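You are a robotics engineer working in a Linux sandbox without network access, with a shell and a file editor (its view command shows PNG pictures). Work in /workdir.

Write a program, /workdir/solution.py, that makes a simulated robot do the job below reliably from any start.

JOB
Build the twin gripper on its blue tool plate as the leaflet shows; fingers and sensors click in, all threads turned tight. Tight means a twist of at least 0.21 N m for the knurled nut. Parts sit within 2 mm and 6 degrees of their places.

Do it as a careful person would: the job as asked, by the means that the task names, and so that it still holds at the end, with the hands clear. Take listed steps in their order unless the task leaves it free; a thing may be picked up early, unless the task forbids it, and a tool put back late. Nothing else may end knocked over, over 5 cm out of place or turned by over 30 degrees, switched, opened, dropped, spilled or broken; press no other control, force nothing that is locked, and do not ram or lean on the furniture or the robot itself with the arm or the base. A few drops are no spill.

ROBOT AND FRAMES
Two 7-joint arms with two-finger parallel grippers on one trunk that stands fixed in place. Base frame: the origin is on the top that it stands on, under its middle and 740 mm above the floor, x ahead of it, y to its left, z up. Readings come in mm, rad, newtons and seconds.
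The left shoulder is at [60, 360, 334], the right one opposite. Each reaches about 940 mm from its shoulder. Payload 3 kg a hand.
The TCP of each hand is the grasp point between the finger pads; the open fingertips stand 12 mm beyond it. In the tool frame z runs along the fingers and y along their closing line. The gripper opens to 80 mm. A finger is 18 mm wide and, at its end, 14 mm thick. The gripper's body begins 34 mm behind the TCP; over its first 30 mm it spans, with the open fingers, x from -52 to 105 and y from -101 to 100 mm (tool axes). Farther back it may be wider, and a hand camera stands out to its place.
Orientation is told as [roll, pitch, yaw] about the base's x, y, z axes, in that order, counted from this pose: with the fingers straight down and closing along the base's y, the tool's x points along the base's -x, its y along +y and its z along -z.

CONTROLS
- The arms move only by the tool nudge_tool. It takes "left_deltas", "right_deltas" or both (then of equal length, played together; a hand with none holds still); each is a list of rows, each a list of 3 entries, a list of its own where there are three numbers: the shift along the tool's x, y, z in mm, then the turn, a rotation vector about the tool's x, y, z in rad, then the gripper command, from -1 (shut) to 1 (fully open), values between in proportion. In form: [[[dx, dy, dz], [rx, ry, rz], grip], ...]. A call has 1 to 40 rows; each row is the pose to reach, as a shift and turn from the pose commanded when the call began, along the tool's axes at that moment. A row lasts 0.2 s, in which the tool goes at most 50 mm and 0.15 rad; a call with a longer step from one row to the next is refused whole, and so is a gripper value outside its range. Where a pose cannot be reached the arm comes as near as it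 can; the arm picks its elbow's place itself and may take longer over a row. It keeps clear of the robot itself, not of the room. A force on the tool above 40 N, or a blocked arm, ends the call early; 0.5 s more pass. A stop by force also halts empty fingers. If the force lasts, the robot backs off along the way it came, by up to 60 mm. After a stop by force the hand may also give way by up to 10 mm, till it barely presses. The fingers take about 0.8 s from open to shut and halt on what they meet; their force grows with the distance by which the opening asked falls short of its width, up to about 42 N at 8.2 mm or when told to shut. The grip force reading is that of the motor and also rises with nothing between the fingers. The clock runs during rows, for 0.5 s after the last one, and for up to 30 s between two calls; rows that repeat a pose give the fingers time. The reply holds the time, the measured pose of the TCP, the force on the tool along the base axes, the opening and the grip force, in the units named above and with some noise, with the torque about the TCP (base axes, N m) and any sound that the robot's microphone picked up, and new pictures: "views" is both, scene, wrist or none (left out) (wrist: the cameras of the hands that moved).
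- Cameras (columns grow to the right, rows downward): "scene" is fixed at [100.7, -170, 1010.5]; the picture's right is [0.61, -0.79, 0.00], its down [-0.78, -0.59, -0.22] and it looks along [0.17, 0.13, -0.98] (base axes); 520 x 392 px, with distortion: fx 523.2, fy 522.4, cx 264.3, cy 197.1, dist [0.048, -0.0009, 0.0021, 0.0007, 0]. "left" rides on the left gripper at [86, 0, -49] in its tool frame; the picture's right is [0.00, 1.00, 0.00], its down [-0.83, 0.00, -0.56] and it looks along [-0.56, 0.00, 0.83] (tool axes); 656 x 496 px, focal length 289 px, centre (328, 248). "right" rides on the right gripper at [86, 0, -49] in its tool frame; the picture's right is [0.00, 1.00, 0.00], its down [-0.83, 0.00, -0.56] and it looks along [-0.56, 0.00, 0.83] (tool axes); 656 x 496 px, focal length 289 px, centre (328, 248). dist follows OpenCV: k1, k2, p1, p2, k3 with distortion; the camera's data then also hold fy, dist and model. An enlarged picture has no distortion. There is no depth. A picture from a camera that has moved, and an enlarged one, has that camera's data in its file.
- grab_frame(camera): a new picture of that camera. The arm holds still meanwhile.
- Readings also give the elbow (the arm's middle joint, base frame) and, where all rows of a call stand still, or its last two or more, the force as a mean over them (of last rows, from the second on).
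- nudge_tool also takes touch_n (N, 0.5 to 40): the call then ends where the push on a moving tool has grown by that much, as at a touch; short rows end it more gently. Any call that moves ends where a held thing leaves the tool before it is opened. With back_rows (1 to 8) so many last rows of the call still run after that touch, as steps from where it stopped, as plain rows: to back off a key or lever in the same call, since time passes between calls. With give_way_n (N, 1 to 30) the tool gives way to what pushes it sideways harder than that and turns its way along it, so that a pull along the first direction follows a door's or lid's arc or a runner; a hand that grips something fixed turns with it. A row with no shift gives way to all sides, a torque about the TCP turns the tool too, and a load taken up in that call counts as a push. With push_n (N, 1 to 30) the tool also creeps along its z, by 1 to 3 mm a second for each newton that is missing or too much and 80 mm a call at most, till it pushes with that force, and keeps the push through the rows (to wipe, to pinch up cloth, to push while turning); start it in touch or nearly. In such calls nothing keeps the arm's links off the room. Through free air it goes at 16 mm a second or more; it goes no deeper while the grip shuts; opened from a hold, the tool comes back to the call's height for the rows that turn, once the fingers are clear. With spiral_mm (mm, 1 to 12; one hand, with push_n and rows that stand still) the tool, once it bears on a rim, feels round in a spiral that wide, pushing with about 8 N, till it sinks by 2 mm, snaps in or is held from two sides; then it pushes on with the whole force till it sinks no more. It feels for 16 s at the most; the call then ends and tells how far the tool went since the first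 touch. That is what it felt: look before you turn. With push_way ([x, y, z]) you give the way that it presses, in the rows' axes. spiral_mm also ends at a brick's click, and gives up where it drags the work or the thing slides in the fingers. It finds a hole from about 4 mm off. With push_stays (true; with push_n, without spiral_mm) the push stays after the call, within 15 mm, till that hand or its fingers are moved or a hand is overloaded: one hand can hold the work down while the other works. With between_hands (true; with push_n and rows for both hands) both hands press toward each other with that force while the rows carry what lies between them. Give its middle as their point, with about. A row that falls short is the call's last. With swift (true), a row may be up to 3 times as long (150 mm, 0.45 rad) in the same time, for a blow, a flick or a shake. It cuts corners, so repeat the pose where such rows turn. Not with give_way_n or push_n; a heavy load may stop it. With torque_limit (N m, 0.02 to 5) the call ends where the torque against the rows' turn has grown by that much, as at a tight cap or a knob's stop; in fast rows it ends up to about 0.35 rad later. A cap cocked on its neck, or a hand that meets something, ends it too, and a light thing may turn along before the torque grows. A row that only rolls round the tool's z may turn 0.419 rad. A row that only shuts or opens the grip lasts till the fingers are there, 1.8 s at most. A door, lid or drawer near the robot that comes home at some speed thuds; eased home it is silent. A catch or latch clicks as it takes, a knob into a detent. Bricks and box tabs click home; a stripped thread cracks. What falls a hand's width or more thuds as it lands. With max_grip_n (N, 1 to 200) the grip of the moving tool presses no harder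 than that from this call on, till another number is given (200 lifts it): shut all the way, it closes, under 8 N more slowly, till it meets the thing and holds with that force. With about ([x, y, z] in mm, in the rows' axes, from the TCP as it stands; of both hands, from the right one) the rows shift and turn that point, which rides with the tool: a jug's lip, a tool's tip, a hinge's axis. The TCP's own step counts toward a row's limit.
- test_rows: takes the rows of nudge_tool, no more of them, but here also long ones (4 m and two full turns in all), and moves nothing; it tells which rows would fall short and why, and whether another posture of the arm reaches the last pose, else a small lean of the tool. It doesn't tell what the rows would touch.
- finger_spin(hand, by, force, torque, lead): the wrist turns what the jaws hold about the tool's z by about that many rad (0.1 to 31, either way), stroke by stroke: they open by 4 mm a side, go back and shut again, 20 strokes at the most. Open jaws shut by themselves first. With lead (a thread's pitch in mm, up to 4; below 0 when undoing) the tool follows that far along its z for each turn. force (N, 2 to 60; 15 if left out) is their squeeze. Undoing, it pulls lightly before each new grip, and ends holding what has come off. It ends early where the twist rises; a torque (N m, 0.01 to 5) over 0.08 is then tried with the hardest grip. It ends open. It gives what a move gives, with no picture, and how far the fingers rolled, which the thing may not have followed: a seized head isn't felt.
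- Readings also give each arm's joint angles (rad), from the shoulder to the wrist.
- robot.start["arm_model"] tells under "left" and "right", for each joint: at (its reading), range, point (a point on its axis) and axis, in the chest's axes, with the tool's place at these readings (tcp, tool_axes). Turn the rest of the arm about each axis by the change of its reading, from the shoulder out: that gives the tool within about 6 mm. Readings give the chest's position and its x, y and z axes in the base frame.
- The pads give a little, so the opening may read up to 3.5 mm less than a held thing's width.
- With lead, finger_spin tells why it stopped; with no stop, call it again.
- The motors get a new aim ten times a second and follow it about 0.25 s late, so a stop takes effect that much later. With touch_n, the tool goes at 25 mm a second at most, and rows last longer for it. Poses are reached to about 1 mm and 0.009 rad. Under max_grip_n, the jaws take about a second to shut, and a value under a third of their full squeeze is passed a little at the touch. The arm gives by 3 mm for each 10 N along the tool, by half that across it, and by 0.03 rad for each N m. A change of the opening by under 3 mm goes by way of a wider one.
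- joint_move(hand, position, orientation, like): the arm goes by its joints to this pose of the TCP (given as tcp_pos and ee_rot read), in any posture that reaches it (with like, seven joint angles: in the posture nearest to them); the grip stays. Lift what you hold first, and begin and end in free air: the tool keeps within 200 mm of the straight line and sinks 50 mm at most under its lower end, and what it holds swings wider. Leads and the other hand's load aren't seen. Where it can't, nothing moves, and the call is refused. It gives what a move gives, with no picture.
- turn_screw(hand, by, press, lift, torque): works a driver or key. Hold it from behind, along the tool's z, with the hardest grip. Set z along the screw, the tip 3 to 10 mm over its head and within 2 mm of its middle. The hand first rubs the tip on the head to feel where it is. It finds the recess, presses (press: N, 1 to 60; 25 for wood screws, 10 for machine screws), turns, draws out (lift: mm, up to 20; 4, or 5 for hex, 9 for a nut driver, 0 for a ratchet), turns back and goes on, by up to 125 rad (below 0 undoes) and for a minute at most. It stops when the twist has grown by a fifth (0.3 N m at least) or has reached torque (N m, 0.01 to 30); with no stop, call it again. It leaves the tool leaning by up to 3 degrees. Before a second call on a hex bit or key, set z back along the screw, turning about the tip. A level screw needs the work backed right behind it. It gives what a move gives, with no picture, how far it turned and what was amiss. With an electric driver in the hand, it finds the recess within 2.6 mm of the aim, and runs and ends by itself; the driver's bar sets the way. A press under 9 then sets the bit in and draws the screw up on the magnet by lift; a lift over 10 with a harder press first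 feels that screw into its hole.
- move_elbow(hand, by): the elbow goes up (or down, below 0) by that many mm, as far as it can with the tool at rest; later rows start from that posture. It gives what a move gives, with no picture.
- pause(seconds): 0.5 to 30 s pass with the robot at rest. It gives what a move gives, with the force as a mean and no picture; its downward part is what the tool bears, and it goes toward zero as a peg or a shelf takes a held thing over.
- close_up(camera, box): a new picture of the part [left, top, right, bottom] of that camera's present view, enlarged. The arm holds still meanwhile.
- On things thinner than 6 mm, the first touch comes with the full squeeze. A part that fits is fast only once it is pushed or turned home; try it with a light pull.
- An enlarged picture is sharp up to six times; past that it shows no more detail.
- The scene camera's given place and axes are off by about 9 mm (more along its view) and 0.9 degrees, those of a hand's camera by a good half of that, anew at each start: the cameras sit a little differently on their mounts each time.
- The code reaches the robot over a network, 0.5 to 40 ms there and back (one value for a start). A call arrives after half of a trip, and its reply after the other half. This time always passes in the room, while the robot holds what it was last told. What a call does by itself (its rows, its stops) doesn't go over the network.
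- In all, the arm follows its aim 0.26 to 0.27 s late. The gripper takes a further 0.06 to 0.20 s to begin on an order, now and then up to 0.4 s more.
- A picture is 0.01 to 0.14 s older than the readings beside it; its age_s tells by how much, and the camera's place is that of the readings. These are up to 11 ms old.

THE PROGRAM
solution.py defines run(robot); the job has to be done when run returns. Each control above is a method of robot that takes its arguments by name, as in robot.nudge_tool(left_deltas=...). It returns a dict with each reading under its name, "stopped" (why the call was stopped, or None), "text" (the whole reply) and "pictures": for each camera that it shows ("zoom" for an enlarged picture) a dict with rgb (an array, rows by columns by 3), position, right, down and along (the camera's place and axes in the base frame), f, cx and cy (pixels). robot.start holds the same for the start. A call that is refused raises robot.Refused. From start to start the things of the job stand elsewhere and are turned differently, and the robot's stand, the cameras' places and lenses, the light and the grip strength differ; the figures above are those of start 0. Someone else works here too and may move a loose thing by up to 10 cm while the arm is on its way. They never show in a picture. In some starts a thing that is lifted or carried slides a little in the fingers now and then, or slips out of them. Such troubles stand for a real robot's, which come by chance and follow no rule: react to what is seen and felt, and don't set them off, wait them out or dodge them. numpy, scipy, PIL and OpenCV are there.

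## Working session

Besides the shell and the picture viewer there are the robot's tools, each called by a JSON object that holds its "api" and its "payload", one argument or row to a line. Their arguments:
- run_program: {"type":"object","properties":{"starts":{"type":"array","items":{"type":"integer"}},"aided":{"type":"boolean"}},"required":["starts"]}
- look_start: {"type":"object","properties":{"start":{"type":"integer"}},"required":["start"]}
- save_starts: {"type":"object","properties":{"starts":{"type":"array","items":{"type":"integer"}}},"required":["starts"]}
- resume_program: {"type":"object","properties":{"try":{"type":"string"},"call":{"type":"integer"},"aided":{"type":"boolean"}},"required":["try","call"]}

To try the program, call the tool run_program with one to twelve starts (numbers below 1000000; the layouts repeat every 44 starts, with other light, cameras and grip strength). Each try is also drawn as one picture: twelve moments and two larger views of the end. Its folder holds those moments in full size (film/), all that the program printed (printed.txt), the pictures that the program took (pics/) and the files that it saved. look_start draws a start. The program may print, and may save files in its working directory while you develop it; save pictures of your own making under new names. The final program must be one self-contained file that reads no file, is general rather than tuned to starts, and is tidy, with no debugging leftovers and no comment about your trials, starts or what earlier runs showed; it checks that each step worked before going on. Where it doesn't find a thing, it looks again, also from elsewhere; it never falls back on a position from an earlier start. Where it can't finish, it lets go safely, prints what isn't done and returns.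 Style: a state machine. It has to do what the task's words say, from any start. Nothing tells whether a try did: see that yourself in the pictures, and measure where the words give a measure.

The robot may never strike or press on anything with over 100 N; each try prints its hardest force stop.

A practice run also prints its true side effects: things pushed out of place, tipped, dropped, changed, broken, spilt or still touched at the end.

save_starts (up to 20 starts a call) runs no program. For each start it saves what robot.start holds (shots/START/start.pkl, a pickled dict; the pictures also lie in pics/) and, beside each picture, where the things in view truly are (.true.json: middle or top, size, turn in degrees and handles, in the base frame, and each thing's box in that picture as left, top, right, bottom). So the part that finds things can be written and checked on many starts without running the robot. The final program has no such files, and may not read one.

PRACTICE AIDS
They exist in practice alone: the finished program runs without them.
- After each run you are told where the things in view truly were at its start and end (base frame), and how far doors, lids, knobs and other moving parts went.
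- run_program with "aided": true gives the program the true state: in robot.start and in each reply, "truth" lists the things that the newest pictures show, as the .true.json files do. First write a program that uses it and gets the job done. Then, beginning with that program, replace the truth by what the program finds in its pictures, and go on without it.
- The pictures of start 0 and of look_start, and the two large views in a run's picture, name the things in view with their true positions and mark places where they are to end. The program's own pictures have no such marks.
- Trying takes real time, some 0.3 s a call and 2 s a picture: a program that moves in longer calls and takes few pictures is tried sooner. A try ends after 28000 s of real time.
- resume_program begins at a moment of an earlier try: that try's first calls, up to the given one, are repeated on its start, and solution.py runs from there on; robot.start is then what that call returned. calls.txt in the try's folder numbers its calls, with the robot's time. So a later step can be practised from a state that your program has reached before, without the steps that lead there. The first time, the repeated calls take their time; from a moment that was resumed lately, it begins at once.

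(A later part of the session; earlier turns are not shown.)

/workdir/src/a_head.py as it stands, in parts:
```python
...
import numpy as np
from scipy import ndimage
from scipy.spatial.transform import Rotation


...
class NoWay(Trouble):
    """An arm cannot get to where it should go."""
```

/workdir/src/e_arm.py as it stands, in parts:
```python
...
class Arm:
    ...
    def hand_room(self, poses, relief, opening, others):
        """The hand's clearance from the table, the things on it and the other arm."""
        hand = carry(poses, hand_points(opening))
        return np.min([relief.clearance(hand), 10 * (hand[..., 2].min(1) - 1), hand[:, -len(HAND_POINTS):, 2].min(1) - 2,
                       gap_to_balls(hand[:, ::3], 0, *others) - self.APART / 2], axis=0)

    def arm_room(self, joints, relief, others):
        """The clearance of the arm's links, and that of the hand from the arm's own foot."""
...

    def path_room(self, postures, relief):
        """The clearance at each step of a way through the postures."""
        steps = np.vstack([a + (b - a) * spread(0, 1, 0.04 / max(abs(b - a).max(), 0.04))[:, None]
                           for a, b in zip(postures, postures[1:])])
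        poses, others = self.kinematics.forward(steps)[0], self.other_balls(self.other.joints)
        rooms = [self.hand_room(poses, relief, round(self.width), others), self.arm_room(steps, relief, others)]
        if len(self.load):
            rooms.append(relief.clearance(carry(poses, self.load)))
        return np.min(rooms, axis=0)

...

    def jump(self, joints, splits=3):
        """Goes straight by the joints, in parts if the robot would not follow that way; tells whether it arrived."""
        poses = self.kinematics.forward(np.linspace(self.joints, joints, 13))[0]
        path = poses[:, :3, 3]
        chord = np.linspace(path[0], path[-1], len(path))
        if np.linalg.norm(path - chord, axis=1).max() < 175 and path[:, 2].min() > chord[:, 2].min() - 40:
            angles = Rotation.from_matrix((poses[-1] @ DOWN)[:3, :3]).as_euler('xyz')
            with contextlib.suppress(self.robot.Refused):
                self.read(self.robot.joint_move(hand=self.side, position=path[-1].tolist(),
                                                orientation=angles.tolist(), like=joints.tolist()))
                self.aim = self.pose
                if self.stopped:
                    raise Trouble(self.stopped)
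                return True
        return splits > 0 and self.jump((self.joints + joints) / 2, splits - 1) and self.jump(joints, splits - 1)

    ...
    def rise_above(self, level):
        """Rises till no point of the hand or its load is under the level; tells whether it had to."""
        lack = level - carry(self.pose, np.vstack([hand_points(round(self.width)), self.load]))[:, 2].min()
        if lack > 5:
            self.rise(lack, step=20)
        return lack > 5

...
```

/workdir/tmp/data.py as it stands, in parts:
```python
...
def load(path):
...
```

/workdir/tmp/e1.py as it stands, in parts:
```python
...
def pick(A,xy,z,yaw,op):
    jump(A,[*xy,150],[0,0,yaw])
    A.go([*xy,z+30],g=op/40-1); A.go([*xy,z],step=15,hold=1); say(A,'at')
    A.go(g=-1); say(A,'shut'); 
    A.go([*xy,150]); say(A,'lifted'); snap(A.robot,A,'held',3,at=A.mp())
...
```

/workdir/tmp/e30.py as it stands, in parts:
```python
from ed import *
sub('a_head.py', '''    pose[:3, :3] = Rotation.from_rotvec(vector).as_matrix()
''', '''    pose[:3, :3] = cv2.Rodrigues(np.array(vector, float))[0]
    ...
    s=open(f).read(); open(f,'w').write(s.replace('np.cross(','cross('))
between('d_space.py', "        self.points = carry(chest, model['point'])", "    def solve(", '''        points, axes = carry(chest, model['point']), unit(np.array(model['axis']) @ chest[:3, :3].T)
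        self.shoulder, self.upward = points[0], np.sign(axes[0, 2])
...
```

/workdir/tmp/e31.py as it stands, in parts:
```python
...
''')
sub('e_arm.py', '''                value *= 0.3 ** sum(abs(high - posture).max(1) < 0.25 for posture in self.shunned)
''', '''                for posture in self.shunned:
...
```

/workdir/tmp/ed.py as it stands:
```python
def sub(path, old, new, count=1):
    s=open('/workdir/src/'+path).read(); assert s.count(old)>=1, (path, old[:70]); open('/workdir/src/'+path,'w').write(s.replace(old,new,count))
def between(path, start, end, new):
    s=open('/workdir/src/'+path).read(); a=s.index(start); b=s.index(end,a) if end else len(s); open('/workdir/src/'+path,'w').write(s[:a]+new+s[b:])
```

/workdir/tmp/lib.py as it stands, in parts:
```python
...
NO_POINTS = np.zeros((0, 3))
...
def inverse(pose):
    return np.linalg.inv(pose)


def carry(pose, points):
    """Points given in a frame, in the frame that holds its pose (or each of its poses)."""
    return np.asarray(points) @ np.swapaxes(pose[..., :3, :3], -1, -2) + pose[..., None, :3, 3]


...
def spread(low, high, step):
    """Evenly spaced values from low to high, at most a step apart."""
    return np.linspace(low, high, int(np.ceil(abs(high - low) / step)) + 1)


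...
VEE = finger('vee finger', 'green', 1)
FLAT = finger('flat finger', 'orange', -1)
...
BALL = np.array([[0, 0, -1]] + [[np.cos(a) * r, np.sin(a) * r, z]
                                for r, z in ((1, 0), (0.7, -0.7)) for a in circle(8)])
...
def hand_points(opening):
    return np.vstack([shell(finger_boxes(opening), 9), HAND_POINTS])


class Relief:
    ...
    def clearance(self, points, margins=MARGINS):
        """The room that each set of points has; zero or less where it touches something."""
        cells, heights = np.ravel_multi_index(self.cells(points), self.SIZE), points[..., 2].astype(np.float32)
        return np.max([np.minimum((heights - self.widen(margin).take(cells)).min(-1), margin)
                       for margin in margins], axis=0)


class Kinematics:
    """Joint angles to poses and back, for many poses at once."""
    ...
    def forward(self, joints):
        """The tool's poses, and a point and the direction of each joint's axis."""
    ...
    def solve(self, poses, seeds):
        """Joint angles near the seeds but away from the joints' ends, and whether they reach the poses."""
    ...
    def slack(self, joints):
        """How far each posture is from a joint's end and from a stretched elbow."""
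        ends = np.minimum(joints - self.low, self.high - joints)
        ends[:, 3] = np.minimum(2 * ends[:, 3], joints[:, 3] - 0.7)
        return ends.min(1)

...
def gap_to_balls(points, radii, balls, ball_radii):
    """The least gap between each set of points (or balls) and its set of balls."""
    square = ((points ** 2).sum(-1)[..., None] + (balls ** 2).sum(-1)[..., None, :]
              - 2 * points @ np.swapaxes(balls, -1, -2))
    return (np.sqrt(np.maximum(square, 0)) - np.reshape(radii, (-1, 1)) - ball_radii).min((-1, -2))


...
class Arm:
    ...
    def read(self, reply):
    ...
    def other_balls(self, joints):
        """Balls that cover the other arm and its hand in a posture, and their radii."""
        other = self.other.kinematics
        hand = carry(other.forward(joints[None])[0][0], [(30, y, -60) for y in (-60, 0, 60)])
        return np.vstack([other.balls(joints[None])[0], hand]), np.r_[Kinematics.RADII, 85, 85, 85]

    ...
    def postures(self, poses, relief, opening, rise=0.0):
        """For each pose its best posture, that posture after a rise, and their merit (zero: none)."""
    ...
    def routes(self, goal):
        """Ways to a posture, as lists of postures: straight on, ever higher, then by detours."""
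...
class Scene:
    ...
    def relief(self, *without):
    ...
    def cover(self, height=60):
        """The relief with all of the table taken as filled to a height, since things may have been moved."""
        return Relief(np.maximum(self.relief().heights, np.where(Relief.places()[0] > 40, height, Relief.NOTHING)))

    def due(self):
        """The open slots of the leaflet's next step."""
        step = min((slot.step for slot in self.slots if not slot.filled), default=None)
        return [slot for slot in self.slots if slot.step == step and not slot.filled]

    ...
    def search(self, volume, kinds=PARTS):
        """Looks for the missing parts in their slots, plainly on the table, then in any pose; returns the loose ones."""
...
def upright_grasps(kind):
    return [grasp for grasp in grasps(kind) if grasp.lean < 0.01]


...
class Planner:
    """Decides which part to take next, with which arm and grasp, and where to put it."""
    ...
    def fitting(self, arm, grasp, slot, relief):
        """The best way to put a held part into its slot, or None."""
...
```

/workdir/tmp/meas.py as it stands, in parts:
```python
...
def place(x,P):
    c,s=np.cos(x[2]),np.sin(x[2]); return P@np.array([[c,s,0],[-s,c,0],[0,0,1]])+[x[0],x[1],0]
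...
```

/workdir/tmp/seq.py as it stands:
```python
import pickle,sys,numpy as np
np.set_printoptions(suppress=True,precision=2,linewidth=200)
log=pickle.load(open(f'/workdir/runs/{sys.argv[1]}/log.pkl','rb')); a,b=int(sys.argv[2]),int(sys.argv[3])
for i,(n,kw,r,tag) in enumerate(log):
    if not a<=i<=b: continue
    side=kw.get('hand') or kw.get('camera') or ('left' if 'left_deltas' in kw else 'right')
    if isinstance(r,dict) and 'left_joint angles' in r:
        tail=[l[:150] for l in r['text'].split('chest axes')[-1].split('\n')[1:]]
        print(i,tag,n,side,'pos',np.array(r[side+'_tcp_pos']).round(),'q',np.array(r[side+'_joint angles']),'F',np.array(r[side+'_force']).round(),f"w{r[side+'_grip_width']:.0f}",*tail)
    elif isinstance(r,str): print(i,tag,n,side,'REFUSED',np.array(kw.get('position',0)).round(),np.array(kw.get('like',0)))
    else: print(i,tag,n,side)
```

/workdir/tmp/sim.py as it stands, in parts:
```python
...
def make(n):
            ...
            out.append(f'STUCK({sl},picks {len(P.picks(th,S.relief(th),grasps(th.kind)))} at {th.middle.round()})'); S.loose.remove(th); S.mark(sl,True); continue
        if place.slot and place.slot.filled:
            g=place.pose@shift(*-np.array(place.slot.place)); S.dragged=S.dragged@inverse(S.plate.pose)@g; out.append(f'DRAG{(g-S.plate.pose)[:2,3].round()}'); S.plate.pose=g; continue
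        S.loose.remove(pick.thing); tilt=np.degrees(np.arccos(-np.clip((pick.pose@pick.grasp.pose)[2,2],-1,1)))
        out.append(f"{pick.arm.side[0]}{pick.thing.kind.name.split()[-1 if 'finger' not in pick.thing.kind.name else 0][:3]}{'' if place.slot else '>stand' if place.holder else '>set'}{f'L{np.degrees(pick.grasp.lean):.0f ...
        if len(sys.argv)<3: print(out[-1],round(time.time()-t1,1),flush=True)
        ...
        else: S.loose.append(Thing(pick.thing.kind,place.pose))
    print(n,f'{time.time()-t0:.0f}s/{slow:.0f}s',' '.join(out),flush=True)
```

```bash
cd /workdir/tmp; python seq.py 026_start16 718 728 | cut -c1-150; cat > r2.py <<'EOF'
from sim import *
def parts(a,postures,relief):
    steps = np.vstack([p + (b - p) * spread(0, 1, 0.04 / max(abs(b - p).max(), 0.04))[:, None] for p, b in zip(postures, postures[1:])])
    poses, others = a.kinematics.forward(steps)[0], a.other_balls(a.other.joints)
    hand = carry(poses, hand_points(25))
    balls, radii = a.kinematics.balls(steps), Kinematics.RADII
    trunk, wrist, links = Kinematics.TRUNK, Kinematics.WRIST, slice(Kinematics.TRUNK.stop, None)
    skin = (balls[:, links, None] + radii[links, None, None] * BALL).reshape(len(steps), -1, 3)
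    R=dict(hrel=relief.clearance(hand),hoth=gap_to_balls(hand[:, ::3], 0, *others)-11,skin=relief.clearance(skin),loth=gap_to_balls(balls[:, links], radii[links], *others)-22,
      wr=gap_to_balls(balls[:, wrist], radii[wrist], balls[:, trunk], radii[trunk])-11, ht=gap_to_balls(hand, 0, balls[:, trunk], radii[trunk])-11)
    k=min(R,key=lambda k:R[k].min()); i=R[k].argmin()
    return k,R[k].min().round(),i,len(steps),poses[i,:3,3].round(),steps[i]
if __name__=='__main__':
  for run,call,kind in (('026_start16',723,FLAT),('026_start21',420,VEE)):
    arms,S=make(f'/workdir/runs/{run}/last.pkl'); log=pickle.load(open(f'/workdir/runs/{run}/log.pkl','rb'))
    for a in arms: a.read(log[call-1][2])
    a=arms[1]; P=Planner(S,arms); slot=[s for s in S.due() if s.kind is kind][0]; relief=S.cover()
    print(a.joints,arms[0].joints)
    for g in upright_grasps(kind)[:1]+upright_grasps(kind)[4:5]:
        pl=P.fitting(a,g,slot,S.relief())
        if pl:
          print(pl.hover,pl.merit)
          for i,route in enumerate(a.routes(pl.hover)):
            print(i,len(route),*parts(a,[a.joints]+route,relief))
            if i>9: break
EOF
python r2.py
```

```text
718 grip nudge_tool right pos [ 497. -386.   87.] q [-0.03  0.2  -0.03  2.6   0.01  0.35 -1.19] F [-1. -0.  1.] w30
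719 grip nudge_tool right pos [ 499. -387.   38.] q [-0.04  0.36 -0.02  2.57  0.02  0.22 -1.2 ] F [ 0. -0. -0.] w30
720 grip nudge_tool right pos [ 499. -387.   37.] q [-0.04  0.36 -0.02  2.57  0.02  0.22 -1.21] F [-0.  0. -0.] w15
721 grip nudge_tool right pos [ 499. -387.   47.] q [-0.04  0.33 -0.02  2.57  0.02  0.24 -1.2 ] F [ 0. -0.  0.] w15
722 grip nudge_tool right pos [ 497. -387.  112.] q [-0.04  0.12 -0.02  2.61  0.    0.41 -1.19] F [ 0.  0. -1.] w15
723 deliver nudge_tool right pos [ 498. -387.  237.] q [-0.04 -0.18 -0.02  2.55 -0.01  0.78 -1.19] F [-0. -1. -1.] w15
724 recover pause right pos [ 498. -387.  236.] q [-0.04 -0.18 -0.02  2.55 -0.01  0.78 -1.19] F [-0.  0. -0.] w15
725 recover pause right pos [ 498. -387.  236.] q [-0.04 -0.18 -0.02  2.55 -0.01  0.78 -1.19] F [-0.  0. -0.] w15
726 recover pause right pos [ 498. -387.  236.] q [-0.04 -0.18 -0.02  2.55 -0.01  0.78 -1.19] F [1. 0. 0.] w15
727 recover pause right pos [ 498. -387.  236.] q [-0.04 -0.18 -0.02  2.55 -0.01  0.78 -1.19] F [ 1.  0. -0.] w15
728 recover pause right pos [ 498. -387.  236.] q [-0.04 -0.18 -0.02  2.55 -0.01  0.78 -1.19] F [-0. -0.  0.] w15
[-0.04  0.12 -0.02  2.61  0.    0.41 -1.19] [ 0.19  0.51  1.    1.98 -0.53  0.94 -3.42]
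[ 0.7  -0.32 -0.    2.89  0.    0.57  0.86] 0.6549918309493359
0 1 loth -112.0 28 53 [ 426. -227.  152.] [ 0.36 -0.12 -0.01  2.76  0.    0.5  -0.09]
1 2 loth -112.0 31 56 [ 425. -228.  163.] [ 0.36 -0.15 -0.01  2.76 -0.    0.53 -0.09]
2 2 loth -99.0 35 60 [ 424. -228.  183.] [ 0.36 -0.21 -0.01  2.75 -0.    0.6  -0.08]
3 3 loth -96.0 55 63 [ 342. -150.  191.] [ 0.64 -0.35 -0.    2.86 -0.    0.63  0.7 ]
4 3 loth -112.0 39 68 [ 429. -232.  219.] [ 0.35 -0.29 -0.02  2.72 -0.01  0.72 -0.12]
5 3 skin -1433.0 64 73 [ 324. -139.  250.] [ 0.7  -0.52 -0.    2.82  0.    0.85  0.86]
6 3 skin -1433.0 69 78 [ 324. -139.  250.] [ 0.7  -0.52 -0.    2.82  0.    0.85  0.86]
7 3 skin -1496.0 69 85 [ 324. -139.  330.] [ 0.7  -0.64 -0.    2.68  0.    1.1   0.86]
8 2 loth -96.0 33 54 [ 439. -199.  187.] [ 0.45 -0.15 -0.05  2.68  0.    0.62  0.06]
9 4 skin -1496.0 70 86 [ 324. -139.  330.] [ 0.7  -0.64 -0.    2.68  0.    1.1   0.86]
10 2 loth -98.0 32 54 [ 398. -151.  181.] [ 0.48 -0.18  0.08  2.72  0.    0.59  0.04]
[ 0.7  -0.32 -0.    2.89  0.    0.57 -2.28] 0.6549918309493359
0 1 loth -112.0 15 29 [ 426. -228.  152.] [ 0.36 -0.11 -0.01  2.76  0.    0.5  -1.78]
1 2 loth -112.0 18 32 [ 425. -228.  163.] [ 0.36 -0.15 -0.01  2.76 -0.    0.53 -1.77]
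2 2 loth -99.0 22 36 [ 425. -229.  183.] [ 0.36 -0.21 -0.01  2.75 -0.    0.6  -1.77]
3 3 loth -96.0 33 39 [ 341. -150.  191.] [ 0.64 -0.35 -0.    2.86 -0.    0.63 -2.2 ]
4 3 loth -112.0 27 44 [ 426. -228.  218.] [ 0.36 -0.3  -0.01  2.72 -0.01  0.72 -1.77]
5 3 skin -1433.0 40 49 [ 324. -139.  250.] [ 0.7  -0.52 -0.    2.82  0.    0.85 -2.28]
6 3 skin -1433.0 45 54 [ 324. -139.  250.] [ 0.7  -0.52 -0.    2.82  0.    0.85 -2.28]
7 3 skin -1496.0 45 61 [ 324. -139.  330.] [ 0.7  -0.64 -0.    2.68  0.    1.1  -2.28]
8 2 loth -94.0 18 30 [ 447. -204.  198.] [ 0.41 -0.16 -0.02  2.65  0.    0.66 -1.89]
9 4 skin -1496.0 49 65 [ 324. -139.  330.] [ 0.7  -0.64 -0.    2.68  0.    1.1  -2.28]
10 2 loth -94.0 13 30 [ 422. -252.  167.] [ 0.33 -0.19 -0.04  2.79  0.    0.55 -1.7 ]
[-0.09 -0.09 -0.01  2.9   0.01  0.34  1.16] [ 1.68  0.18 -0.55  2.2   0.13  0.79 -2.22]
[ 1.02 -0.16 -0.    2.73 -0.    0.57 -0.44] 0.9082951062292475
0 1 loth -112.0 32 41 [331. -84. 161.] [ 0.79 -0.15 -0.    2.76  0.    0.52 -0.12]
1 2 loth -106.0 37 46 [330. -83. 167.] [ 0.8  -0.17 -0.    2.76  0.    0.54 -0.12]
2 2 loth -98.0 41 51 [336. -91. 179.] [ 0.77 -0.2  -0.    2.76  0.    0.58 -0.08]
3 3 loth -101.0 45 54 [308. -60. 190.] [ 0.88 -0.22 -0.    2.74  0.    0.62 -0.24]
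4 3 loth -106.0 36 59 [ 388. -180.  220.] [ 0.51 -0.35 -0.    2.76 -0.    0.73  0.31]
5 3 loth -108.0 46 64 [336. -92. 251.] [ 0.77 -0.38 -0.    2.7  -0.    0.82 -0.08]
6 3 loth -97.0 54 71 [331. -82. 267.] [ 0.8  -0.4  -0.    2.67 -0.    0.87 -0.12]
7 3 loth -99.0 72 77 [273. -17. 220.] [ 1.02 -0.25 -0.    2.67 -0.    0.72 -0.44]
8 2 loth -110.0 33 43 [348. -79. 177.] [ 0.79 -0.15 -0.02  2.71  0.    0.58 -0.09]
9 4 loth -112.0 46 78 [ 413. -140.  223.] [ 0.6  -0.23 -0.04  2.63  0.    0.73  0.22]
10 2 loth -114.0 13 42 [ 397. -172.  167.] [ 0.39 -0.17  0.13  2.76  0.01  0.55  0.64]
```

```bash
cd /workdir/tmp; cat > e32.py <<'EOF'
from ed import *
sub('a_head.py', "from scipy import ndimage\n", "from scipy import ndimage\nfrom scipy.sparse import csgraph\n")
between('e_arm.py', "    def path_room(", "    def jump(", '''    def room(self, joints, relief):
        """The clearance of the arm, the hand and its load in each posture."""
        poses, others = self.kinematics.forward(joints)[0], self.other_balls(self.other.joints)
        rooms = [self.hand_room(poses, relief, round(self.width), others), self.arm_room(joints, relief, others)]
        if len(self.load):
            rooms.append(relief.clearance(carry(poses, self.load)))
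        return np.maximum(np.min(rooms, axis=0), -50)

    def leg_room(self, start, end, relief):
        """The least clearance on the way from one posture to another; near its ends it need only grow."""
        room = self.room(np.linspace(start, end, int(abs(end - start).max() / 0.04) + 2), relief)
        growth = 1.5 * np.arange(len(room)) - 0.5
        return room[room < np.minimum(room[0] + growth, room[-1] + growth[::-1])].min(initial=np.inf)

    def waypoints(self, goal, relief):
        """The present posture, the goal, postures straight above these, and roomy ones scattered between them."""
        kinematics, ends = self.kinematics, np.array([self.joints, goal])
        poses, points = kinematics.forward(ends)[0], [ends]
        for height in (140, 190, 250, 330):
            lower = poses[:, 2, 3] < height - 15
            poses[lower, 2, 3] = height
            tops, reached = kinematics.solve(poses, ends)
            points.append(tops[lower & reached])
        vias = ends[0] + self.dice.uniform(0.1, 0.9, (240, 1)) * (ends[1] - ends[0])
        vias[:, :4] += self.dice.normal(0, (0.3, 0.25, 0.4, 0.35), (240, 4))
        vias[:, 5] = np.pi - vias[:, 1] - vias[:, 3]
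        heights = kinematics.forward(vias)[0][:, 2, 3]
        vias = vias[(kinematics.slack(vias) > 0.15) & (heights > 170) & (heights < 480)]
        points = np.vstack(points + [vias])
        return np.vstack([ends, points[2:][self.room(points, relief)[2:] > 5][:50]])

    def route(self, goal, relief, refused):
        """The shortest way to a posture that leaves enough room and avoids the refused legs; empty if there is none."""
        points, rooms = self.waypoints(goal, relief), {}
        lengths = np.linalg.norm((points[:, None] - points) * (1, 1, 1, 1, 0.5, 0.5, 0.3), axis=2) + 0.3
        for start, end in refused:
            lengths[np.ix_(abs(points - start).max(1) < 0.3, abs(points - end).max(1) < 0.3)] = np.inf
        for wanted in (13, 6, 1):
            costs = lengths.copy()
            for _ in range(200):
                _, following = csgraph.dijkstra(costs.T, indices=1, return_predecessors=True)
                stops = [0]
                while following[stops[-1]] >= 0:
                    stops.append(following[stops[-1]])
                for leg in itertools.pairwise(stops):
                    if leg not in rooms:
                        rooms[leg] = self.leg_room(*points[list(leg)], relief)
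                    if rooms[leg] < wanted:
                        costs[leg] = np.inf
                        break
                else:
                    if stops[-1] == 1:
                        return list(points[stops[1:]])
                    break
        return []

    # -- moving

    def travel(self, goal, relief):
        """Goes to a posture; where the robot refuses one route, by another."""
        refused = []
        for _ in range(3):
            route = self.route(goal, relief, refused)
            if not route and not self.rise_above(200):
                break
            for joints in route:
                start = self.joints
                if not self.jump(joints):
                    refused += [(start, joints), (self.joints, joints)]
                    break
                if joints is route[-1]:
                    return
        self.shunned.append(goal)
        raise NoWay(f'no free way for the {self.side} arm')

''')
EOF
python e32.py; cat > r3.py <<'EOF'
from sim import *
arms,S=make('/workdir/runs/026_start26/scene.pkl')
K=arms[0].kinematics
for q in ([0.7,0.22,-1.5,2.1,0.2,0.95,-0.8],[0.7,0.22,-1.5,2.3,0.2,0.8,-0.8],[0.7,0.2,-1.5,2.4,0.2,0.85,-0.8],[0.7,0.2,-1.6,2.45,0.2,0.9,-0.8],[0.7,0.2,-1.5,2.5,0.2,1.0,-0.8]):
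    T=K.forward(np.array([q]))[0][0]; print(q,T[:3,3].round(),T[:3,2].round(2),[a.room(np.array([q]),S.cover(125)) for a in arms if (setattr(a.other,'joints',np.array(q)) or 1)], carry(T,hand_points(20)).min(0).round(),carry(T,hand_points(20)).max(0).round())
EOF
python r3.py
```

```text
[0.7, 0.22, -1.5, 2.1, 0.2, 0.95, -0.8] [467. 749. 318.] [ 0.02  0.1  -0.99] [array([24.]), array([24.])] [353. 633. 302.] [521. 851. 487.]
[0.7, 0.22, -1.5, 2.3, 0.2, 0.8, -0.8] [421. 734. 244.] [-0.03  0.08 -1.  ] [array([24.]), array([24.])] [310. 620. 229.] [479. 837. 412.]
[0.7, 0.2, -1.5, 2.4, 0.2, 0.85, -0.8] [381. 700. 201.] [-0.11 -0.05 -0.99] [array([24.]), array([24.])] [274. 596. 186.] [449. 811. 366.]
[0.7, 0.2, -1.6, 2.45, 0.2, 0.9, -0.8] [325. 707. 189.] [-0.15 -0.12 -0.98] [array([24.]), array([24.])] [222. 606. 173.] [402. 826. 357.]
[0.7, 0.2, -1.5, 2.5, 0.2, 1.0, -0.8] [324. 644. 161.] [-0.26 -0.24 -0.94] [array([11.55]), array([11.5])] [228. 550. 142.] [415. 775. 332.]
```

```bash
cd /workdir/tmp; python - <<'EOF'
from ed import *
sub('d_space.py','[0.7, 0.22, -1.5, 2.1, 0.2, 0.95, -0.8]','[0.7, 0.22, -1.5, 2.25, 0.2, 0.85, -0.8]')
s=open('sim.py').read()
s=s.replace("        if place.slot and place.slot.filled:","""        legs=''; t2=time.time()
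        def go(a,q):
            global legs
            if abs(a.joints-q).max()>0.01:
                r=a.route(q,S.cover(),[]); legs+=str(len(r)) if r else '!'; a.joints=q
        a=pick.arm; a.width=pick.opening; go(a.other,Kinematics.PARKED); go(a,pick.hover); a.width=pick.grasp.width; a.load=carry(inverse(pick.grasp.pose),pick.thing.kind.coarse); go(a,place.hover); a.load=NO_POINTS; RT+=time.time()-t2
        if place.slot and place.slot.filled:""")
s=s.replace("slow=0\n","slow=0; RT=0\n    for a in arms: a.joints=Kinematics.PARKED.copy()\n")
s=s.replace("if place.stroke else ''))","if place.stroke else '')+'|'+legs)")
s=s.replace("{slow:.0f}s'","{slow:.0f}s/{RT:.0f}s'")
open('sim.py','w').write(s)
EOF
export OMP_NUM_THREADS=1; R=/workdir/runs/026_start; (timeout 500 python sim.py ${R}26/scene.pkl ${R}16/scene.pkl ${R}7/scene.pkl > s1.txt &  timeout 500 python sim.py ${R}21/scene.pkl ${R}1/scene.pkl ${R}14/scene.pkl > s2.txt; wait); cat s1.txt s2.txt
```

```text
/workdir/runs/026_start26/scene.pkl 69s/31s/11s rbus:69/42|11 lbus:52/42|222 rbod:100/84|331 rbod:99/82|11 rnut:100/36s60|11 rnut:99/36s60|11 lsenL30:62/63|232 lsen>setL90:4/100|12 rsen>setL75:33/74|2!2 rsen:80/45|12 rfla:96/91|11 lvee:78/100|231 lvee:81/32|12 lfla>standL22:45/100|21 lfla:72/32|11
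/workdir/runs/026_start16/scene.pkl 55s/26s/9s lbus:67/42|21 lbus:61/42|11 lbod:99/84|11 lbod:82/84|11 rnut:100/36s60|221 lnut:98/36s60|321 lsen:57/46|11 lsen>setL105:26/88|22 rsen>setL75:33/74|232 rsen:100/44|22 rfla:83/80|11 lvee:40/100|221 rvee:96/31|221 lfla:36/32|232
/workdir/runs/026_start7/scene.pkl 117s/32s/6s rbus:70/42|21 rbus:19/38|22 rbod:87/96|21 STUCK(the gripper body on the left,picks 0 at [205. 324.  29.]) rnut:84/36s60|11 DRAG[ 38. -13.] rnut:45/33s60|12 rsen:99/63|22 rsen:92/61|12 rfla:59/100|11 rvee:44/57|11 rflaL30:52/32|11 lvee>setL98:24/82|232 rvee>standL75:14/81|222 lveeL15:79/29|121
/workdir/runs/026_start21/scene.pkl 48s/6s/11s lbus:57/42|21 lbus:44/42|11 rbod:88/96|321 lbodL15:28/84|222 lnut:81/36s60|11 lvee>setL98:7/82|22 lnut:44/36s60|21 rsen:99/63|311 lsen>setL75:29/74|232 lsen:100/63|21 rvee:63/91|211 lflaL30:58/100|221 rfla:21/44|312 rvee>standL75:13/32|13 lvee:56/32|122
/workdir/runs/026_start1/scene.pkl 106s/49s/11s lbus:69/42|21 lbusL15:23/39|12 lbod:97/84|21 DRAG[39.  9.] lbodL30:67/83|11 lnut:99/36s60|11 lnut>set:63/100|11 rnut:100/18s60|221 lsen:100/63|2!1 lsenL15:70/63|12 rfla:79/91|211 lvee:62/57|222 lflaL30:52/32|21 lvee>setL90:2/100|12 rvee>standL68:10/100|232 lvee:91/32|1!1
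/workdir/runs/026_start14/scene.pkl 33s/6s/12s rbus:70/42|31 lbus:31/42|222 rbodL15:76/84|321 lbodL30:43/84|222 rnut:99/36s60|331 lnut:97/36s60|321 lsen:83/63|12 lsen:21/63|12 rfla:99/91|321 lvee:81/91|221 lfla>standL30:44/100|12 lfla:91/36|11 rvee>standL68:2/67|222 lvee:89/45|121
```

```bash
cd /workdir/runs; n=$(grep -n 'does not go in' 026_start14/log.txt | head -1 | cut -d: -f1); sed -n "$((n-48)),$((n+22))p" 026_start14/log.txt | cut -c1-200
```

```text
      hold [-0.7 -0.7  0.  -0.  -0.3 -0. ] s=0.77 true-est [-1.5  0.3  0.4] tilt 0
      plate d [-0.1  0.2] 0.0 r=0.90
   mv#413  part-place [-0.9  0.2 12.5] F [ 0.1  0.2 -0.2] w15.6 sq31 
   mv#414 touch18 part-place [ 0.4  0.7 -0.1] F [-0.2  0.4  0.7] w15.6 sq31 row 21 (left): touch was asked; the commanded pose heard: snap
== release call 415 t=773 real=1039 cpu=63
   mv#415  part-place [-0.7 -0.  -0.1] F [ 0.4 -0.4 -0.2] w22.5 sq0 
   mv#416  tool [  0.4   1.5 -55.5   0.2   0.3   0.2] F [ 0.3  0.2 -0.2] w22.5 sq0 
== check call 417 t=776 real=1041 cpu=63
      plate d [0.3 0.2] 0.0 r=0.89
      seated flat finger dz 0.32 r=0.92 true [61.0, 114.0] yaw -131.0 off 2
== choose call 418 t=776 real=1042 cpu=63
   PLAN right vee finger at [ 373. -196.    8.] up0.0 lean 68 w16 open 40 m0.02 q[ 0.4  0.2  0.1  2.5  0.2  0.8 -2.9] -> stand m0.67 stroke 0 cpu 9
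== approach call 418 t=776 real=1050 cpu=71
== grip call 427 t=798 real=1062 cpu=71
== deliver call 432 t=806 real=1067 cpu=71
== insert call 434 t=812 real=1073 cpu=71
      hold [-0.2  0.  -0.5  0.  -0.1 -0. ] s=0.85 true-est [-1.  -0.7 -0.2] tilt 1
      stand d [0. 0.] 0.0 r=0.94
   mv#435  part-place [-0.4 -0.  17.4] F [ 0.5 -0.8 -0.2] w14.9 sq31 
      hold [-0.2  0.  -0.5 -0.  -0.1  0. ] s=0.83 true-est [-0.9 -0.1 -0.5] tilt 1
      stand d [ 0.1 -0.1] -0.2 r=0.97
   mv#437  part-place [-0.1 -0.  12. ] F [-0.7  0.  -1.6] w14.9 sq31 
   mv#438 touch10 part-place [0.1 0.5 7.9] F [1.5 0.  1.2] w14.9 sq30 row 8 (right): touch was asked; the commanded pose
   mv#439  part-place [-0.8 -0.1 15.9] F [-0.3 -1.  -0.7] w14.9 sq31 
== insert call 440 t=818 real=1081 cpu=72
      hold [-0.2 -0.  -0.5 -0.  -0.1  0. ] s=0.83 true-est [-1.4 -0.1 -0.6] tilt 0
      stand d [0.  0.2] -0.0 r=0.96
   mv#441  part-place [-0.1  0.6 11.6] F [-0.1 -0.5 -0.4] w14.9 sq31 
   mv#442 touch10 part-place [0.3 0.3 8.3] F [0.3 0.3 0.8] w14.9 sq32 row 8 (right): touch was asked; the commanded pose
   mv#443  part-place [ 0.4  0.5 15.7] F [-0.1 -0.2 -0.2] w14.9 sq31 
== insert call 444 t=823 real=1085 cpu=72
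      hold [-0.2 -0.  -0.5 -0.  -0.1  0. ] s=0.83 true-est [-1.2 -0.5 -0. ] tilt 0
      stand d [0.2 0.1] 0.2 r=0.96
   mv#445  part-place [-0.8 -1.5 11.8] F [ 0.2 -1.  -0.1] w14.9 sq31 
   mv#446 touch10 part-place [ 0.2 -1.4  9. ] F [0.5 0.6 1.2] w14.9 sq31 row 8 (right): touch was asked; the commanded pose
   mv#447  part-place [-0.6 -1.1 16.3] F [ 0.5  0.  -0.2] w14.9 sq31 
== insert call 448 t=827 real=1089 cpu=72
      hold [-0.2 -0.  -0.5  0.  -0.1 -0. ] s=0.83 true-est [-0.8 -0.4  0.4] tilt 1
      stand d [ 0.2 -0.2] -0.2 r=0.96
   mv#449  part-place [ 0.3  0.3 11.2] F [-0.5  0.1 -0.8] w14.9 sq31 
   mv#450 touch10 part-place [0.8 0.4 8. ] F [ 0.3 -0.4  0.9] w14.9 sq31 row 10 (right): touch was asked; the commanded pos
   mv#451  part-place [ 0.8  0.5 15.8] F [ 0.3 -0.1  0.2] w14.9 sq31 
== insert call 452 t=832 real=1094 cpu=72
      hold [-0.2 -0.  -0.5 -0.  -0.1  0. ] s=0.83 true-est [-1.2 -0.5 -0.6] tilt 0
      stand d [-0.2  0.3] 0.2 r=0.96
   mv#453  part-place [-2.  -0.2 12.3] F [ 0.4  0.9 -0.8] w14.9 sq32 
   mv#454 touch10 part-place [-0.6  0.1  8.5] F [-0.4  0.   1.6] w14.9 sq31 row 9 (right): touch was asked; the commanded pose
   mv#455  part-place [-1.6  0.4 15.8] F [0.  0.6 0.6] w14.9 sq31 
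   !! insert: the vee finger does not go in
== recover call 456 t=837 real=1099 cpu=73
== choose call 458 t=839 real=1100 cpu=73
== deliver call 458 t=839 real=1101 cpu=73
== insert call 459 t=841 real=1103 cpu=73
      hold [-0.2  0.  -0.5  0.  -0.2 -0. ] s=0.83 true-est [-0.9 -0.1 -0.5] tilt 1
      stand d [-0.  0.] -0.0 r=0.96
   mv#460  part-place [-0.2  0.2 16.9] F [-0.1  1.  -0.5] w14.9 sq31 
      hold [-0.2 -0.  -0.5  0.  -0.1 -0. ] s=0.82 true-est [-1.  -0.4 -0.4] tilt 0
      stand d [ 0.2 -0. ] -0.1 r=0.96
   mv#462  part-place [ 0.2 -0.1 12. ] F [0.2 0.7 0.2] w14.9 sq31 
   mv#463 touch10 part-place [ 0.1 -0.   8.1] F [ 0.  -0.5  1.9] w14.9 sq31 row 8 (right): touch was asked; the commanded pose
   mv#464  part-place [ 0.1 -0.2 15.4] F [ 0.4  0.1 -1.2] w14.9 sq31 
== insert call 465 t=847 real=1110 cpu=73
      hold [-0.2 -0.  -0.5  0.  -0.1 -0. ] s=0.82 true-est [-1.2  0.1 -0.2] tilt 0
      stand d [-0.2 -0.2] 0.2 r=0.96
   mv#466  part-place [-0.2 -0.3 12.1] F [0.3 1.  0.5] w14.9 sq31 
   mv#467 touch10 part-place [-0.2 -0.   8.4] F [-0.5 -0.1  1.6] w14.9 sq30 row 9 (right): touch was asked; the commanded pose
   mv#468  part-place [ 0.1 -0.  15.6] F [ 0.7  0.  -0.4] w14.9 sq31 
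== insert call 469 t=852 real=1114 cpu=74
      hold [-0.2 -0.  -0.5 -0.  -0.1  0. ] s=0.82 true-est [-1.3 -0.7  0.2] tilt 0
      stand d [-0.1  0.3] -0.2 r=0.95
   mv#470  part-place [ 0.2 -1.  12.2] F [ 0.1 -0.7  0.2] w14.9 sq31 
```

```bash
cd /workdir/runs; cat > ../tmp/ins.py <<'EOF'
import sys,re,glob
for f in sorted(glob.glob(f'/workdir/runs/{sys.argv[1]}*/log.txt')):
    plan=None; out=[]
    def flush():
        if plan and out and (len(sys.argv)<3 or sys.argv[2] in plan[1]) and (len(out)>1 or 'stand' in plan[1]): print(f.split('/')[-2][9:],plan[0],'->',plan[1],' '.join(out[:12]))
    for l in open(f):
        m=re.search(r'PLAN (\w)\w+ (.*?) at .*? (up\S+ lean \d+ w\d+).*-> (.*?) m',l)
        if m: flush(); plan=(f'{m[1]} {m[2][:6]} {m[3]}',m[4]); out=[]
        m=re.search(r'mv#\d+ touch(\S+) part-place \[(.*?)\]',l)
        if m and float(m[1])>3 and float(m[1])!=26: out.append('('+','.join(m[2].split())+')')
    flush()
EOF
python ../tmp/ins.py 026
```

```text
1 r flat f up1.0 lean 45 w16 -> stand (-0.3,-0.1,-0.4)
14 r flat f up1.0 lean 0 w16 -> the flat finger on the left (0.4,0.8,6.3) (-0.3,-0.6,-0.)
14 l flat f up1.0 lean 30 w8 -> stand (0.8,0.1,8.8) (-0.1,-0.7,0.5)
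14 r vee fi up0.0 lean 68 w16 -> stand (0.1,0.5,7.9) (0.3,0.3,8.3) (0.2,-1.4,9.) (0.8,0.4,8.) (-0.6,0.1,8.5) (0.1,-0.,8.1) (-0.2,-0.,8.4) (0.1,-0.2,7.8) (1.2,1.5,9.) (-1.2,-0.3,8.1) (0.6,0.1,8.3) (0.2,-0.1,8.2)
14 r vee fi up1.0 lean 30 w16 -> stand (0.5,-0.1,8.4) (0.2,-0.6,8.2) (0.7,0.2,8.4) (0.9,-0.2,8.6) (-1.2,-0.1,8.6) (-0.4,0.2,8.5) (-0.4,-0.1,8.5) (0.1,0.1,8.3) (1.,0.2,8.4) (-0.4,-0.4,8.2) (0.2,-0.2,0.7)
14 r vee fi up1.0 lean 30 w16 -> stand (0.6,-0.1,7.6) (0.6,0.,7.6) (1.,-1.9,8.6) (1.5,1.3,8.4) (0.1,-0.2,7.5) (0.4,0.5,-0.5)
14 l vee fi up1.0 lean 15 w8 -> stand (0.1,-1.4,9.1) (-0.,0.4,7.5) (-0.1,-0.3,8.3) (1.1,0.1,8.2) (-0.8,0.2,8.1) (0.3,-0.5,0.1)
14 l vee fi up1.0 lean 15 w16 -> stand (0.2,0.2,8.1) (0.2,0.4,8.) (-1.,-1.5,8.7) (0.1,0.3,7.7) (-0.,0.1,7.8) (0.1,-1.3,-0.2)
14 l vee fi up1.0 lean 22 w16 -> stand (0.3,-0.6,7.9) (0.7,-0.5,7.9) (0.7,-0.8,7.8) (0.3,-0.2,7.9) (0.1,-0.3,7.7) (0.4,-1.1,7.5) (-0.,-0.8,0.4)
14 l vee fi up1.0 lean 22 w16 -> stand (-0.9,0.4,8.2) (-0.3,-0.,8.2) (0.4,-0.9,9.4) (0.4,0.3,8.5) (-0.9,-1.1,9.2) (-0.1,-0.8,0.5)
21 l sleeve up1.0 lean 0 w14 -> the sleeve sensor on the left (1.3,-1.,6.3) (-0.,0.4,0.6)
24 l vee fi up1.0 lean 8 w16 -> stand (-0.7,-0.2,8.2) (0.5,0.,8.1) (-0.4,-2.2,9.1) (0.3,-0.2,8.1) (-1.2,-0.1,8.5) (-0.1,-1.,0.3)
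24 l flat f up0.0 lean 68 w8 -> stand (0.6,0.3,6.4) (0.6,0.2,1.4)
26 l vee fi up1.0 lean 0 w16 -> the vee finger on the left (0.4,-0.8,7.3) (0.7,-0.1,0.2)
26 l flat f up1.0 lean 22 w8 -> stand (-1.1,0.2,7.8) (0.2,0.6,0.2)
3 l centri up1.0 lean 0 w12 -> the centring bush on the right (-0.2,-0.2,7.5) (0.3,-0.5,0.)
3 r vee fi up1.0 lean 8 w16 -> stand (-0.8,0.3,55.7) (-0.8,0.2,56.2) (-0.8,0.2,56.2) (-0.8,0.2,56.2) (-0.8,0.2,56.2) (0.5,0.5,49.5) (0.2,0.1,50.1) (0.2,0.2,50.1) (0.2,0.2,50.1) (0.2,0.2,50.1) (0.,-0.3,7.1) (0.,-0.6,7.)
3 r vee fi up1.0 lean 30 w8 -> stand (-0.3,0.4,7.5) (0.,0.,7.7) (0.2,-2.1,9.1) (0.5,-0.6,7.4) (-0.8,-0.4,7.5) (0.6,-0.6,-0.2)
3 r vee fi up1.0 lean 30 w8 -> stand (0.1,-1.2,8.8) (0.5,-0.9,8.7) (0.,-1.,8.9) (0.5,-0.6,8.9) (-1.,-0.8,8.6) (0.5,-0.2,0.6)
3 r flat f up0.0 lean 68 w16 -> stand (-0.4,-0.2,8.4) (-0.4,-0.3,8.2) (-0.,-0.1,8.3) (0.6,0.1,8.3) (-1.1,0.1,8.4) (-0.3,-0.1,6.3) (-0.,0.1,6.4) (-0.5,-0.1,0.3)
5 r flat f up1.0 lean 0 w8 -> the flat finger on the right (0.4,0.5,6.7) (-0.5,0.5,1.6)
5 l vee fi up1.0 lean 38 w16 -> stand (1.4,0.1,7.9) (1.7,0.,7.5) (0.1,-0.7,9.4) (1.2,0.2,8.9) (-0.2,-0.4,8.7) (-0.2,0.3,0.)
5 r vee fi up0.0 lean 75 w8 -> stand (0.7,0.8,8.7) (0.5,-0.6,8.7) (0.6,-0.6,8.6) (0.5,1.,7.8) (-2.3,-1.4,8.8) (1.2,0.3,8.5) (-0.7,0.2,8.4) (1.4,-1.4,8.8) (2.1,1.2,7.3) (-0.2,-0.,6.2) (0.8,1.2,-1.2)
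5 r vee fi up1.0 lean 0 w16 -> the vee finger on the left (0.6,1.4,6.8) (-0.4,0.2,0.2)
9 r flat f up1.0 lean 15 w16 -> stand (1.,0.9,9.8) (0.6,0.2,8.6) (0.5,-0.3,9.) (1.3,1.3,10.) (0.,-0.1,8.9) (-0.4,-0.3,8.6) (0.2,0.1,9.2) (1.3,-0.8,9.9) (0.9,0.3,8.8) (-1.3,-0.,9.1) (-0.,-0.1,8.1) (-0.1,0.5,8.8)
9 r vee fi up0.0 lean 75 w8 -> stand (0.2,0.4,6.1) (0.5,-0.5,6.3) (0.,-0.3,5.9) (0.4,-0.2,5.3)
```

```bash
cd /workdir/runs; n=$(grep -n '55.7\]' 026_start3/log.txt | head -1 | cut -d: -f1); sed -n "$((n-14)),$((n+4))p" 026_start3/log.txt | cut -c1-200; grep -E 'PLAN|!!' 026_start3/log.txt | grep -v 'no free way' | cut -c1-170 | tail -22 | uniq | awk 'NR%2==0' | head -12; ls 026_start3/pics | wc -l
```

```text
== check call 426 t=731 real=1054 cpu=94
      plate d [0.2 0.1] 0.1 r=0.91
      seated vee finger dz -0.02 r=0.87 true [61.0, 114.0] yaw 97.0 off 1
== choose call 427 t=731 real=1055 cpu=94
   PLAN right vee finger at [ 467. -431.   26.] up1.0 lean 8 w16 open 29 m0.97 q[-0.2  0.1 -0.   2.6 -0.   0.6 -0.1] -> stand m0.29 stroke 0 cpu 15
== approach call 427 t=731 real=1070 cpu=100
== grip call 430 t=741 real=1077 cpu=100
== deliver call 435 t=749 real=1082 cpu=100
== insert call 440 t=756 real=1089 cpu=100
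      hold [-1.   0.4 -0.1  0.  -0.3 -0. ] s=0.71 true-est [ 1.2 -0.7  0.6] tilt 0
      stand d [0.3 0.5] 0.0 r=0.97
   mv#441  part-place [-0.5 -0.3 57.6] F [-0.5  0.2 -0.3] w15.5 sq22 
      hold [-0.9  0.4 -0.1  0.  -0.3  0. ] s=0.72 true-est [ 0.9 -0.6  0.1] tilt 0
      stand d [-0.1 -0.3] -0.0 r=0.95
   mv#443  part-place [-0.8  0.3 55.7] F [ 0.5 -0.1  0.1] w15.5 sq22 
   mv#444 touch10 part-place [-0.8  0.3 55.7] F [ 0.  -0.4 -0.6] w15.5 sq22 
   mv#445  part-place [-0.8  0.3 55.7] F [ 0.3 -0.5 -0.6] w15.5 sq22 
== insert call 446 t=760 real=1098 cpu=101
      hold [-0.9  0.4 -0.1  0.  -0.3  0. ] s=0.69 true-est [ 1.1 -0.7  0.3] tilt 0
   PLAN left vee finger at [ 317. -322.   33.] up1.0 lean 0 w16 open 29 m0.12 q[ 0.8  0.9  0.5  1.4 -0.5  1.  -0.1] -> the vee finger on the left m0.13 stroke 0 cpu 77
   PLAN left vee finger at [ 317. -322.   33.] up1.0 lean 15 w16 open 29 m0.13 q[ 0.7  0.8  0.6  1.7 -0.5  0.6 -3.2] -> the vee finger on the left m0.27 stroke 0 cpu 46
   PLAN left vee finger at [ 317. -322.   33.] up1.0 lean 15 w16 open 29 m0.38 q[ 1.1  1.   0.2  1.  -0.2  1.4 -3.4] -> stand m0.49 stroke 0 cpu 6
   !! insert: the vee finger does not go in
   PLAN left vee finger at [ 317. -322.   35.] up1.0 lean 15 w16 open 29 m0.23 q[ 1.1  0.7  0.1  1.7  0.1  0.5 -0.5] -> the vee finger on the left m0.13 stroke 0 cpu 55
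   PLAN right vee finger at [ 317. -322.   35.] up1.0 lean 30 w8 open 21 m0.43 q[ 0.1 -0.1  0.   2.8  0.1  1.  -3.1] -> stand m0.30 stroke 0 cpu 53
   PLAN left vee finger at [ 317. -322.   33.] up1.0 lean 22 w8 open 21 m0.45 q[ 0.7  1.   0.6  1.2 -0.2  1.2 -1.9] -> [406. 132.] m0.10 stroke 0 cpu 54
   PLAN right vee finger at [ 317. -322.   33.] up1.0 lean 30 w8 open 21 m0.44 q[ 0.1 -0.1  0.   2.8  0.1  1.   0.1] -> [406. 132.] m0.10 stroke 0 cpu 50
   PLAN right flat finger at [ 349. -383.    8.] up0.0 lean 68 w16 open 29 m0.03 q[-1.4 -0.2  1.2  2.9  1.1  0.7 -2.7] -> stand m0.67 stroke 0 cpu 17
   PLAN right flat finger at [ 349. -383.    8.] up0.0 lean 68 w16 open 29 m0.02 q[ 0.3 -0.1 -0.6  2.9  0.8  0.5 -2.5] -> stand m0.67 stroke 0 cpu 17
   PLAN left flat finger at [ 318. -366.   33.] up1.0 lean 0 w16 open 29 m0.45 q[ 1.1  1.   0.3  1.1 -0.3  1.1 -3.4] -> the flat finger on the right m0.32 stroke 0 cpu 1
304
```

```bash
cd /workdir/runs; python ../tmp/seq.py 026_start3 435 446 | cut -c1-260; python - <<'EOF'
import pickle
log=pickle.load(open('026_start3/log.pkl','rb'))
print(log[441][2]['text']); print(log[444][2]['text'][-400:])
EOF
```

```text
435 deliver joint_move right REFUSED [ 277. -322.  120.] [-0.95 -0.22  0.91  2.89 -2.52 -0.31 -0.63]
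436 deliver joint_move right pos [ 480. -351.  156.] q [-0.49 -0.06  0.38  2.75 -1.27  0.14 -0.34] F [0. 0. 0.] w16
437 deliver joint_move right REFUSED [ 277. -322.  120.] [-0.95 -0.22  0.91  2.89 -2.52 -0.31 -0.63]
438 deliver joint_move right pos [ 402. -302.  142.] q [-0.74 -0.15  0.67  2.82 -1.86 -0.09 -0.51] F [ 0.  0. -0.] w16
439 deliver joint_move right pos [ 276. -322.  120.] q [-0.97 -0.23  0.93  2.89 -2.51 -0.32 -0.63] F [-1.  1. -1.] w16
440 insert grab_frame right
441 insert nudge_tool right pos [ 278. -323.  103.] q [-1.14 -0.14  1.11  2.88 -2.55 -0.24 -0.6 ] F [-0.  0. -0.] w16
442 insert grab_frame right
443 insert nudge_tool right pos [ 277. -323.  101.] q [-1.16 -0.14  1.13  2.88 -2.55 -0.23 -0.6 ] F [ 0. -0.  0.] w16
444 insert nudge_tool right pos [ 277. -323.  101.] q [-1.16 -0.14  1.13  2.88 -2.55 -0.23 -0.6 ] F [ 0. -0. -1.] w16
445 insert nudge_tool right pos [ 277. -323.  101.] q [-1.16 -0.14  1.13  2.88 -2.55 -0.23 -0.6 ] F [ 0. -0. -1.] w16
446 insert grab_frame right
t: 756.7
left_tcp_pos: [467.2, 749.3, 317.5]
left_ee_rot: [0.094, -0.028, 0.098]
left_force: [-0.2, 0.2, 0.7]
left_moment: [0.01, 0.0, 0.04]
left_grip_width: 15.7
left_grasp_force: 0.1
left_joint angles: [0.686, 0.187, -1.478, 2.1, 0.161, 0.948, -0.775]
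left_elbow: [163.7, 383.0, 644.0]
right_tcp_pos: [277.6, -323.0, 102.9]
right_ee_rot: [0.002, 0.129, 3.14]
right_force: [-0.5, 0.2, -0.3]
right_moment: [0.02, 0.03, 0.03]
right_grip_width: 15.5
right_grasp_force: 22.2
right_joint angles: [-1.141, -0.143, 1.107, 2.88, -2.548, -0.236, -0.602]
right_elbow: [121.8, -323.2, 651.1]
right hand out of reach, approached as far as the arm can: row 2 (row 2: the arm would meet the robot's body; short by 6.0 mm and 0.0 rad)
right joints allow a turn about the tool's z of: [0.0, -3.316]
chest position: [0.1, -0.1, 333.9]
chest axes: [[1.0, 0.0, 0.0], [0.0, 1.0, 0.0], [0.0, 0.0, 1.0]]
 angles: [-1.162, -0.136, 1.127, 2.882, -2.548, -0.229, -0.602]
right_elbow: [124.3, -323.2, 653.0]
right hand out of reach, approached as far as the arm can: row 2 (row 2: the arm would meet the robot's body; short by 3.0 mm and 0.0 rad)
right joints allow a turn about the tool's z of: [0.0, -3.316]
chest position: [0.1, -0.1, 333.9]
chest axes: [[1.0, 0.0, 0.0], [0.0, 1.0, 0.0], [0.0, 0.0, 1.0]]
```

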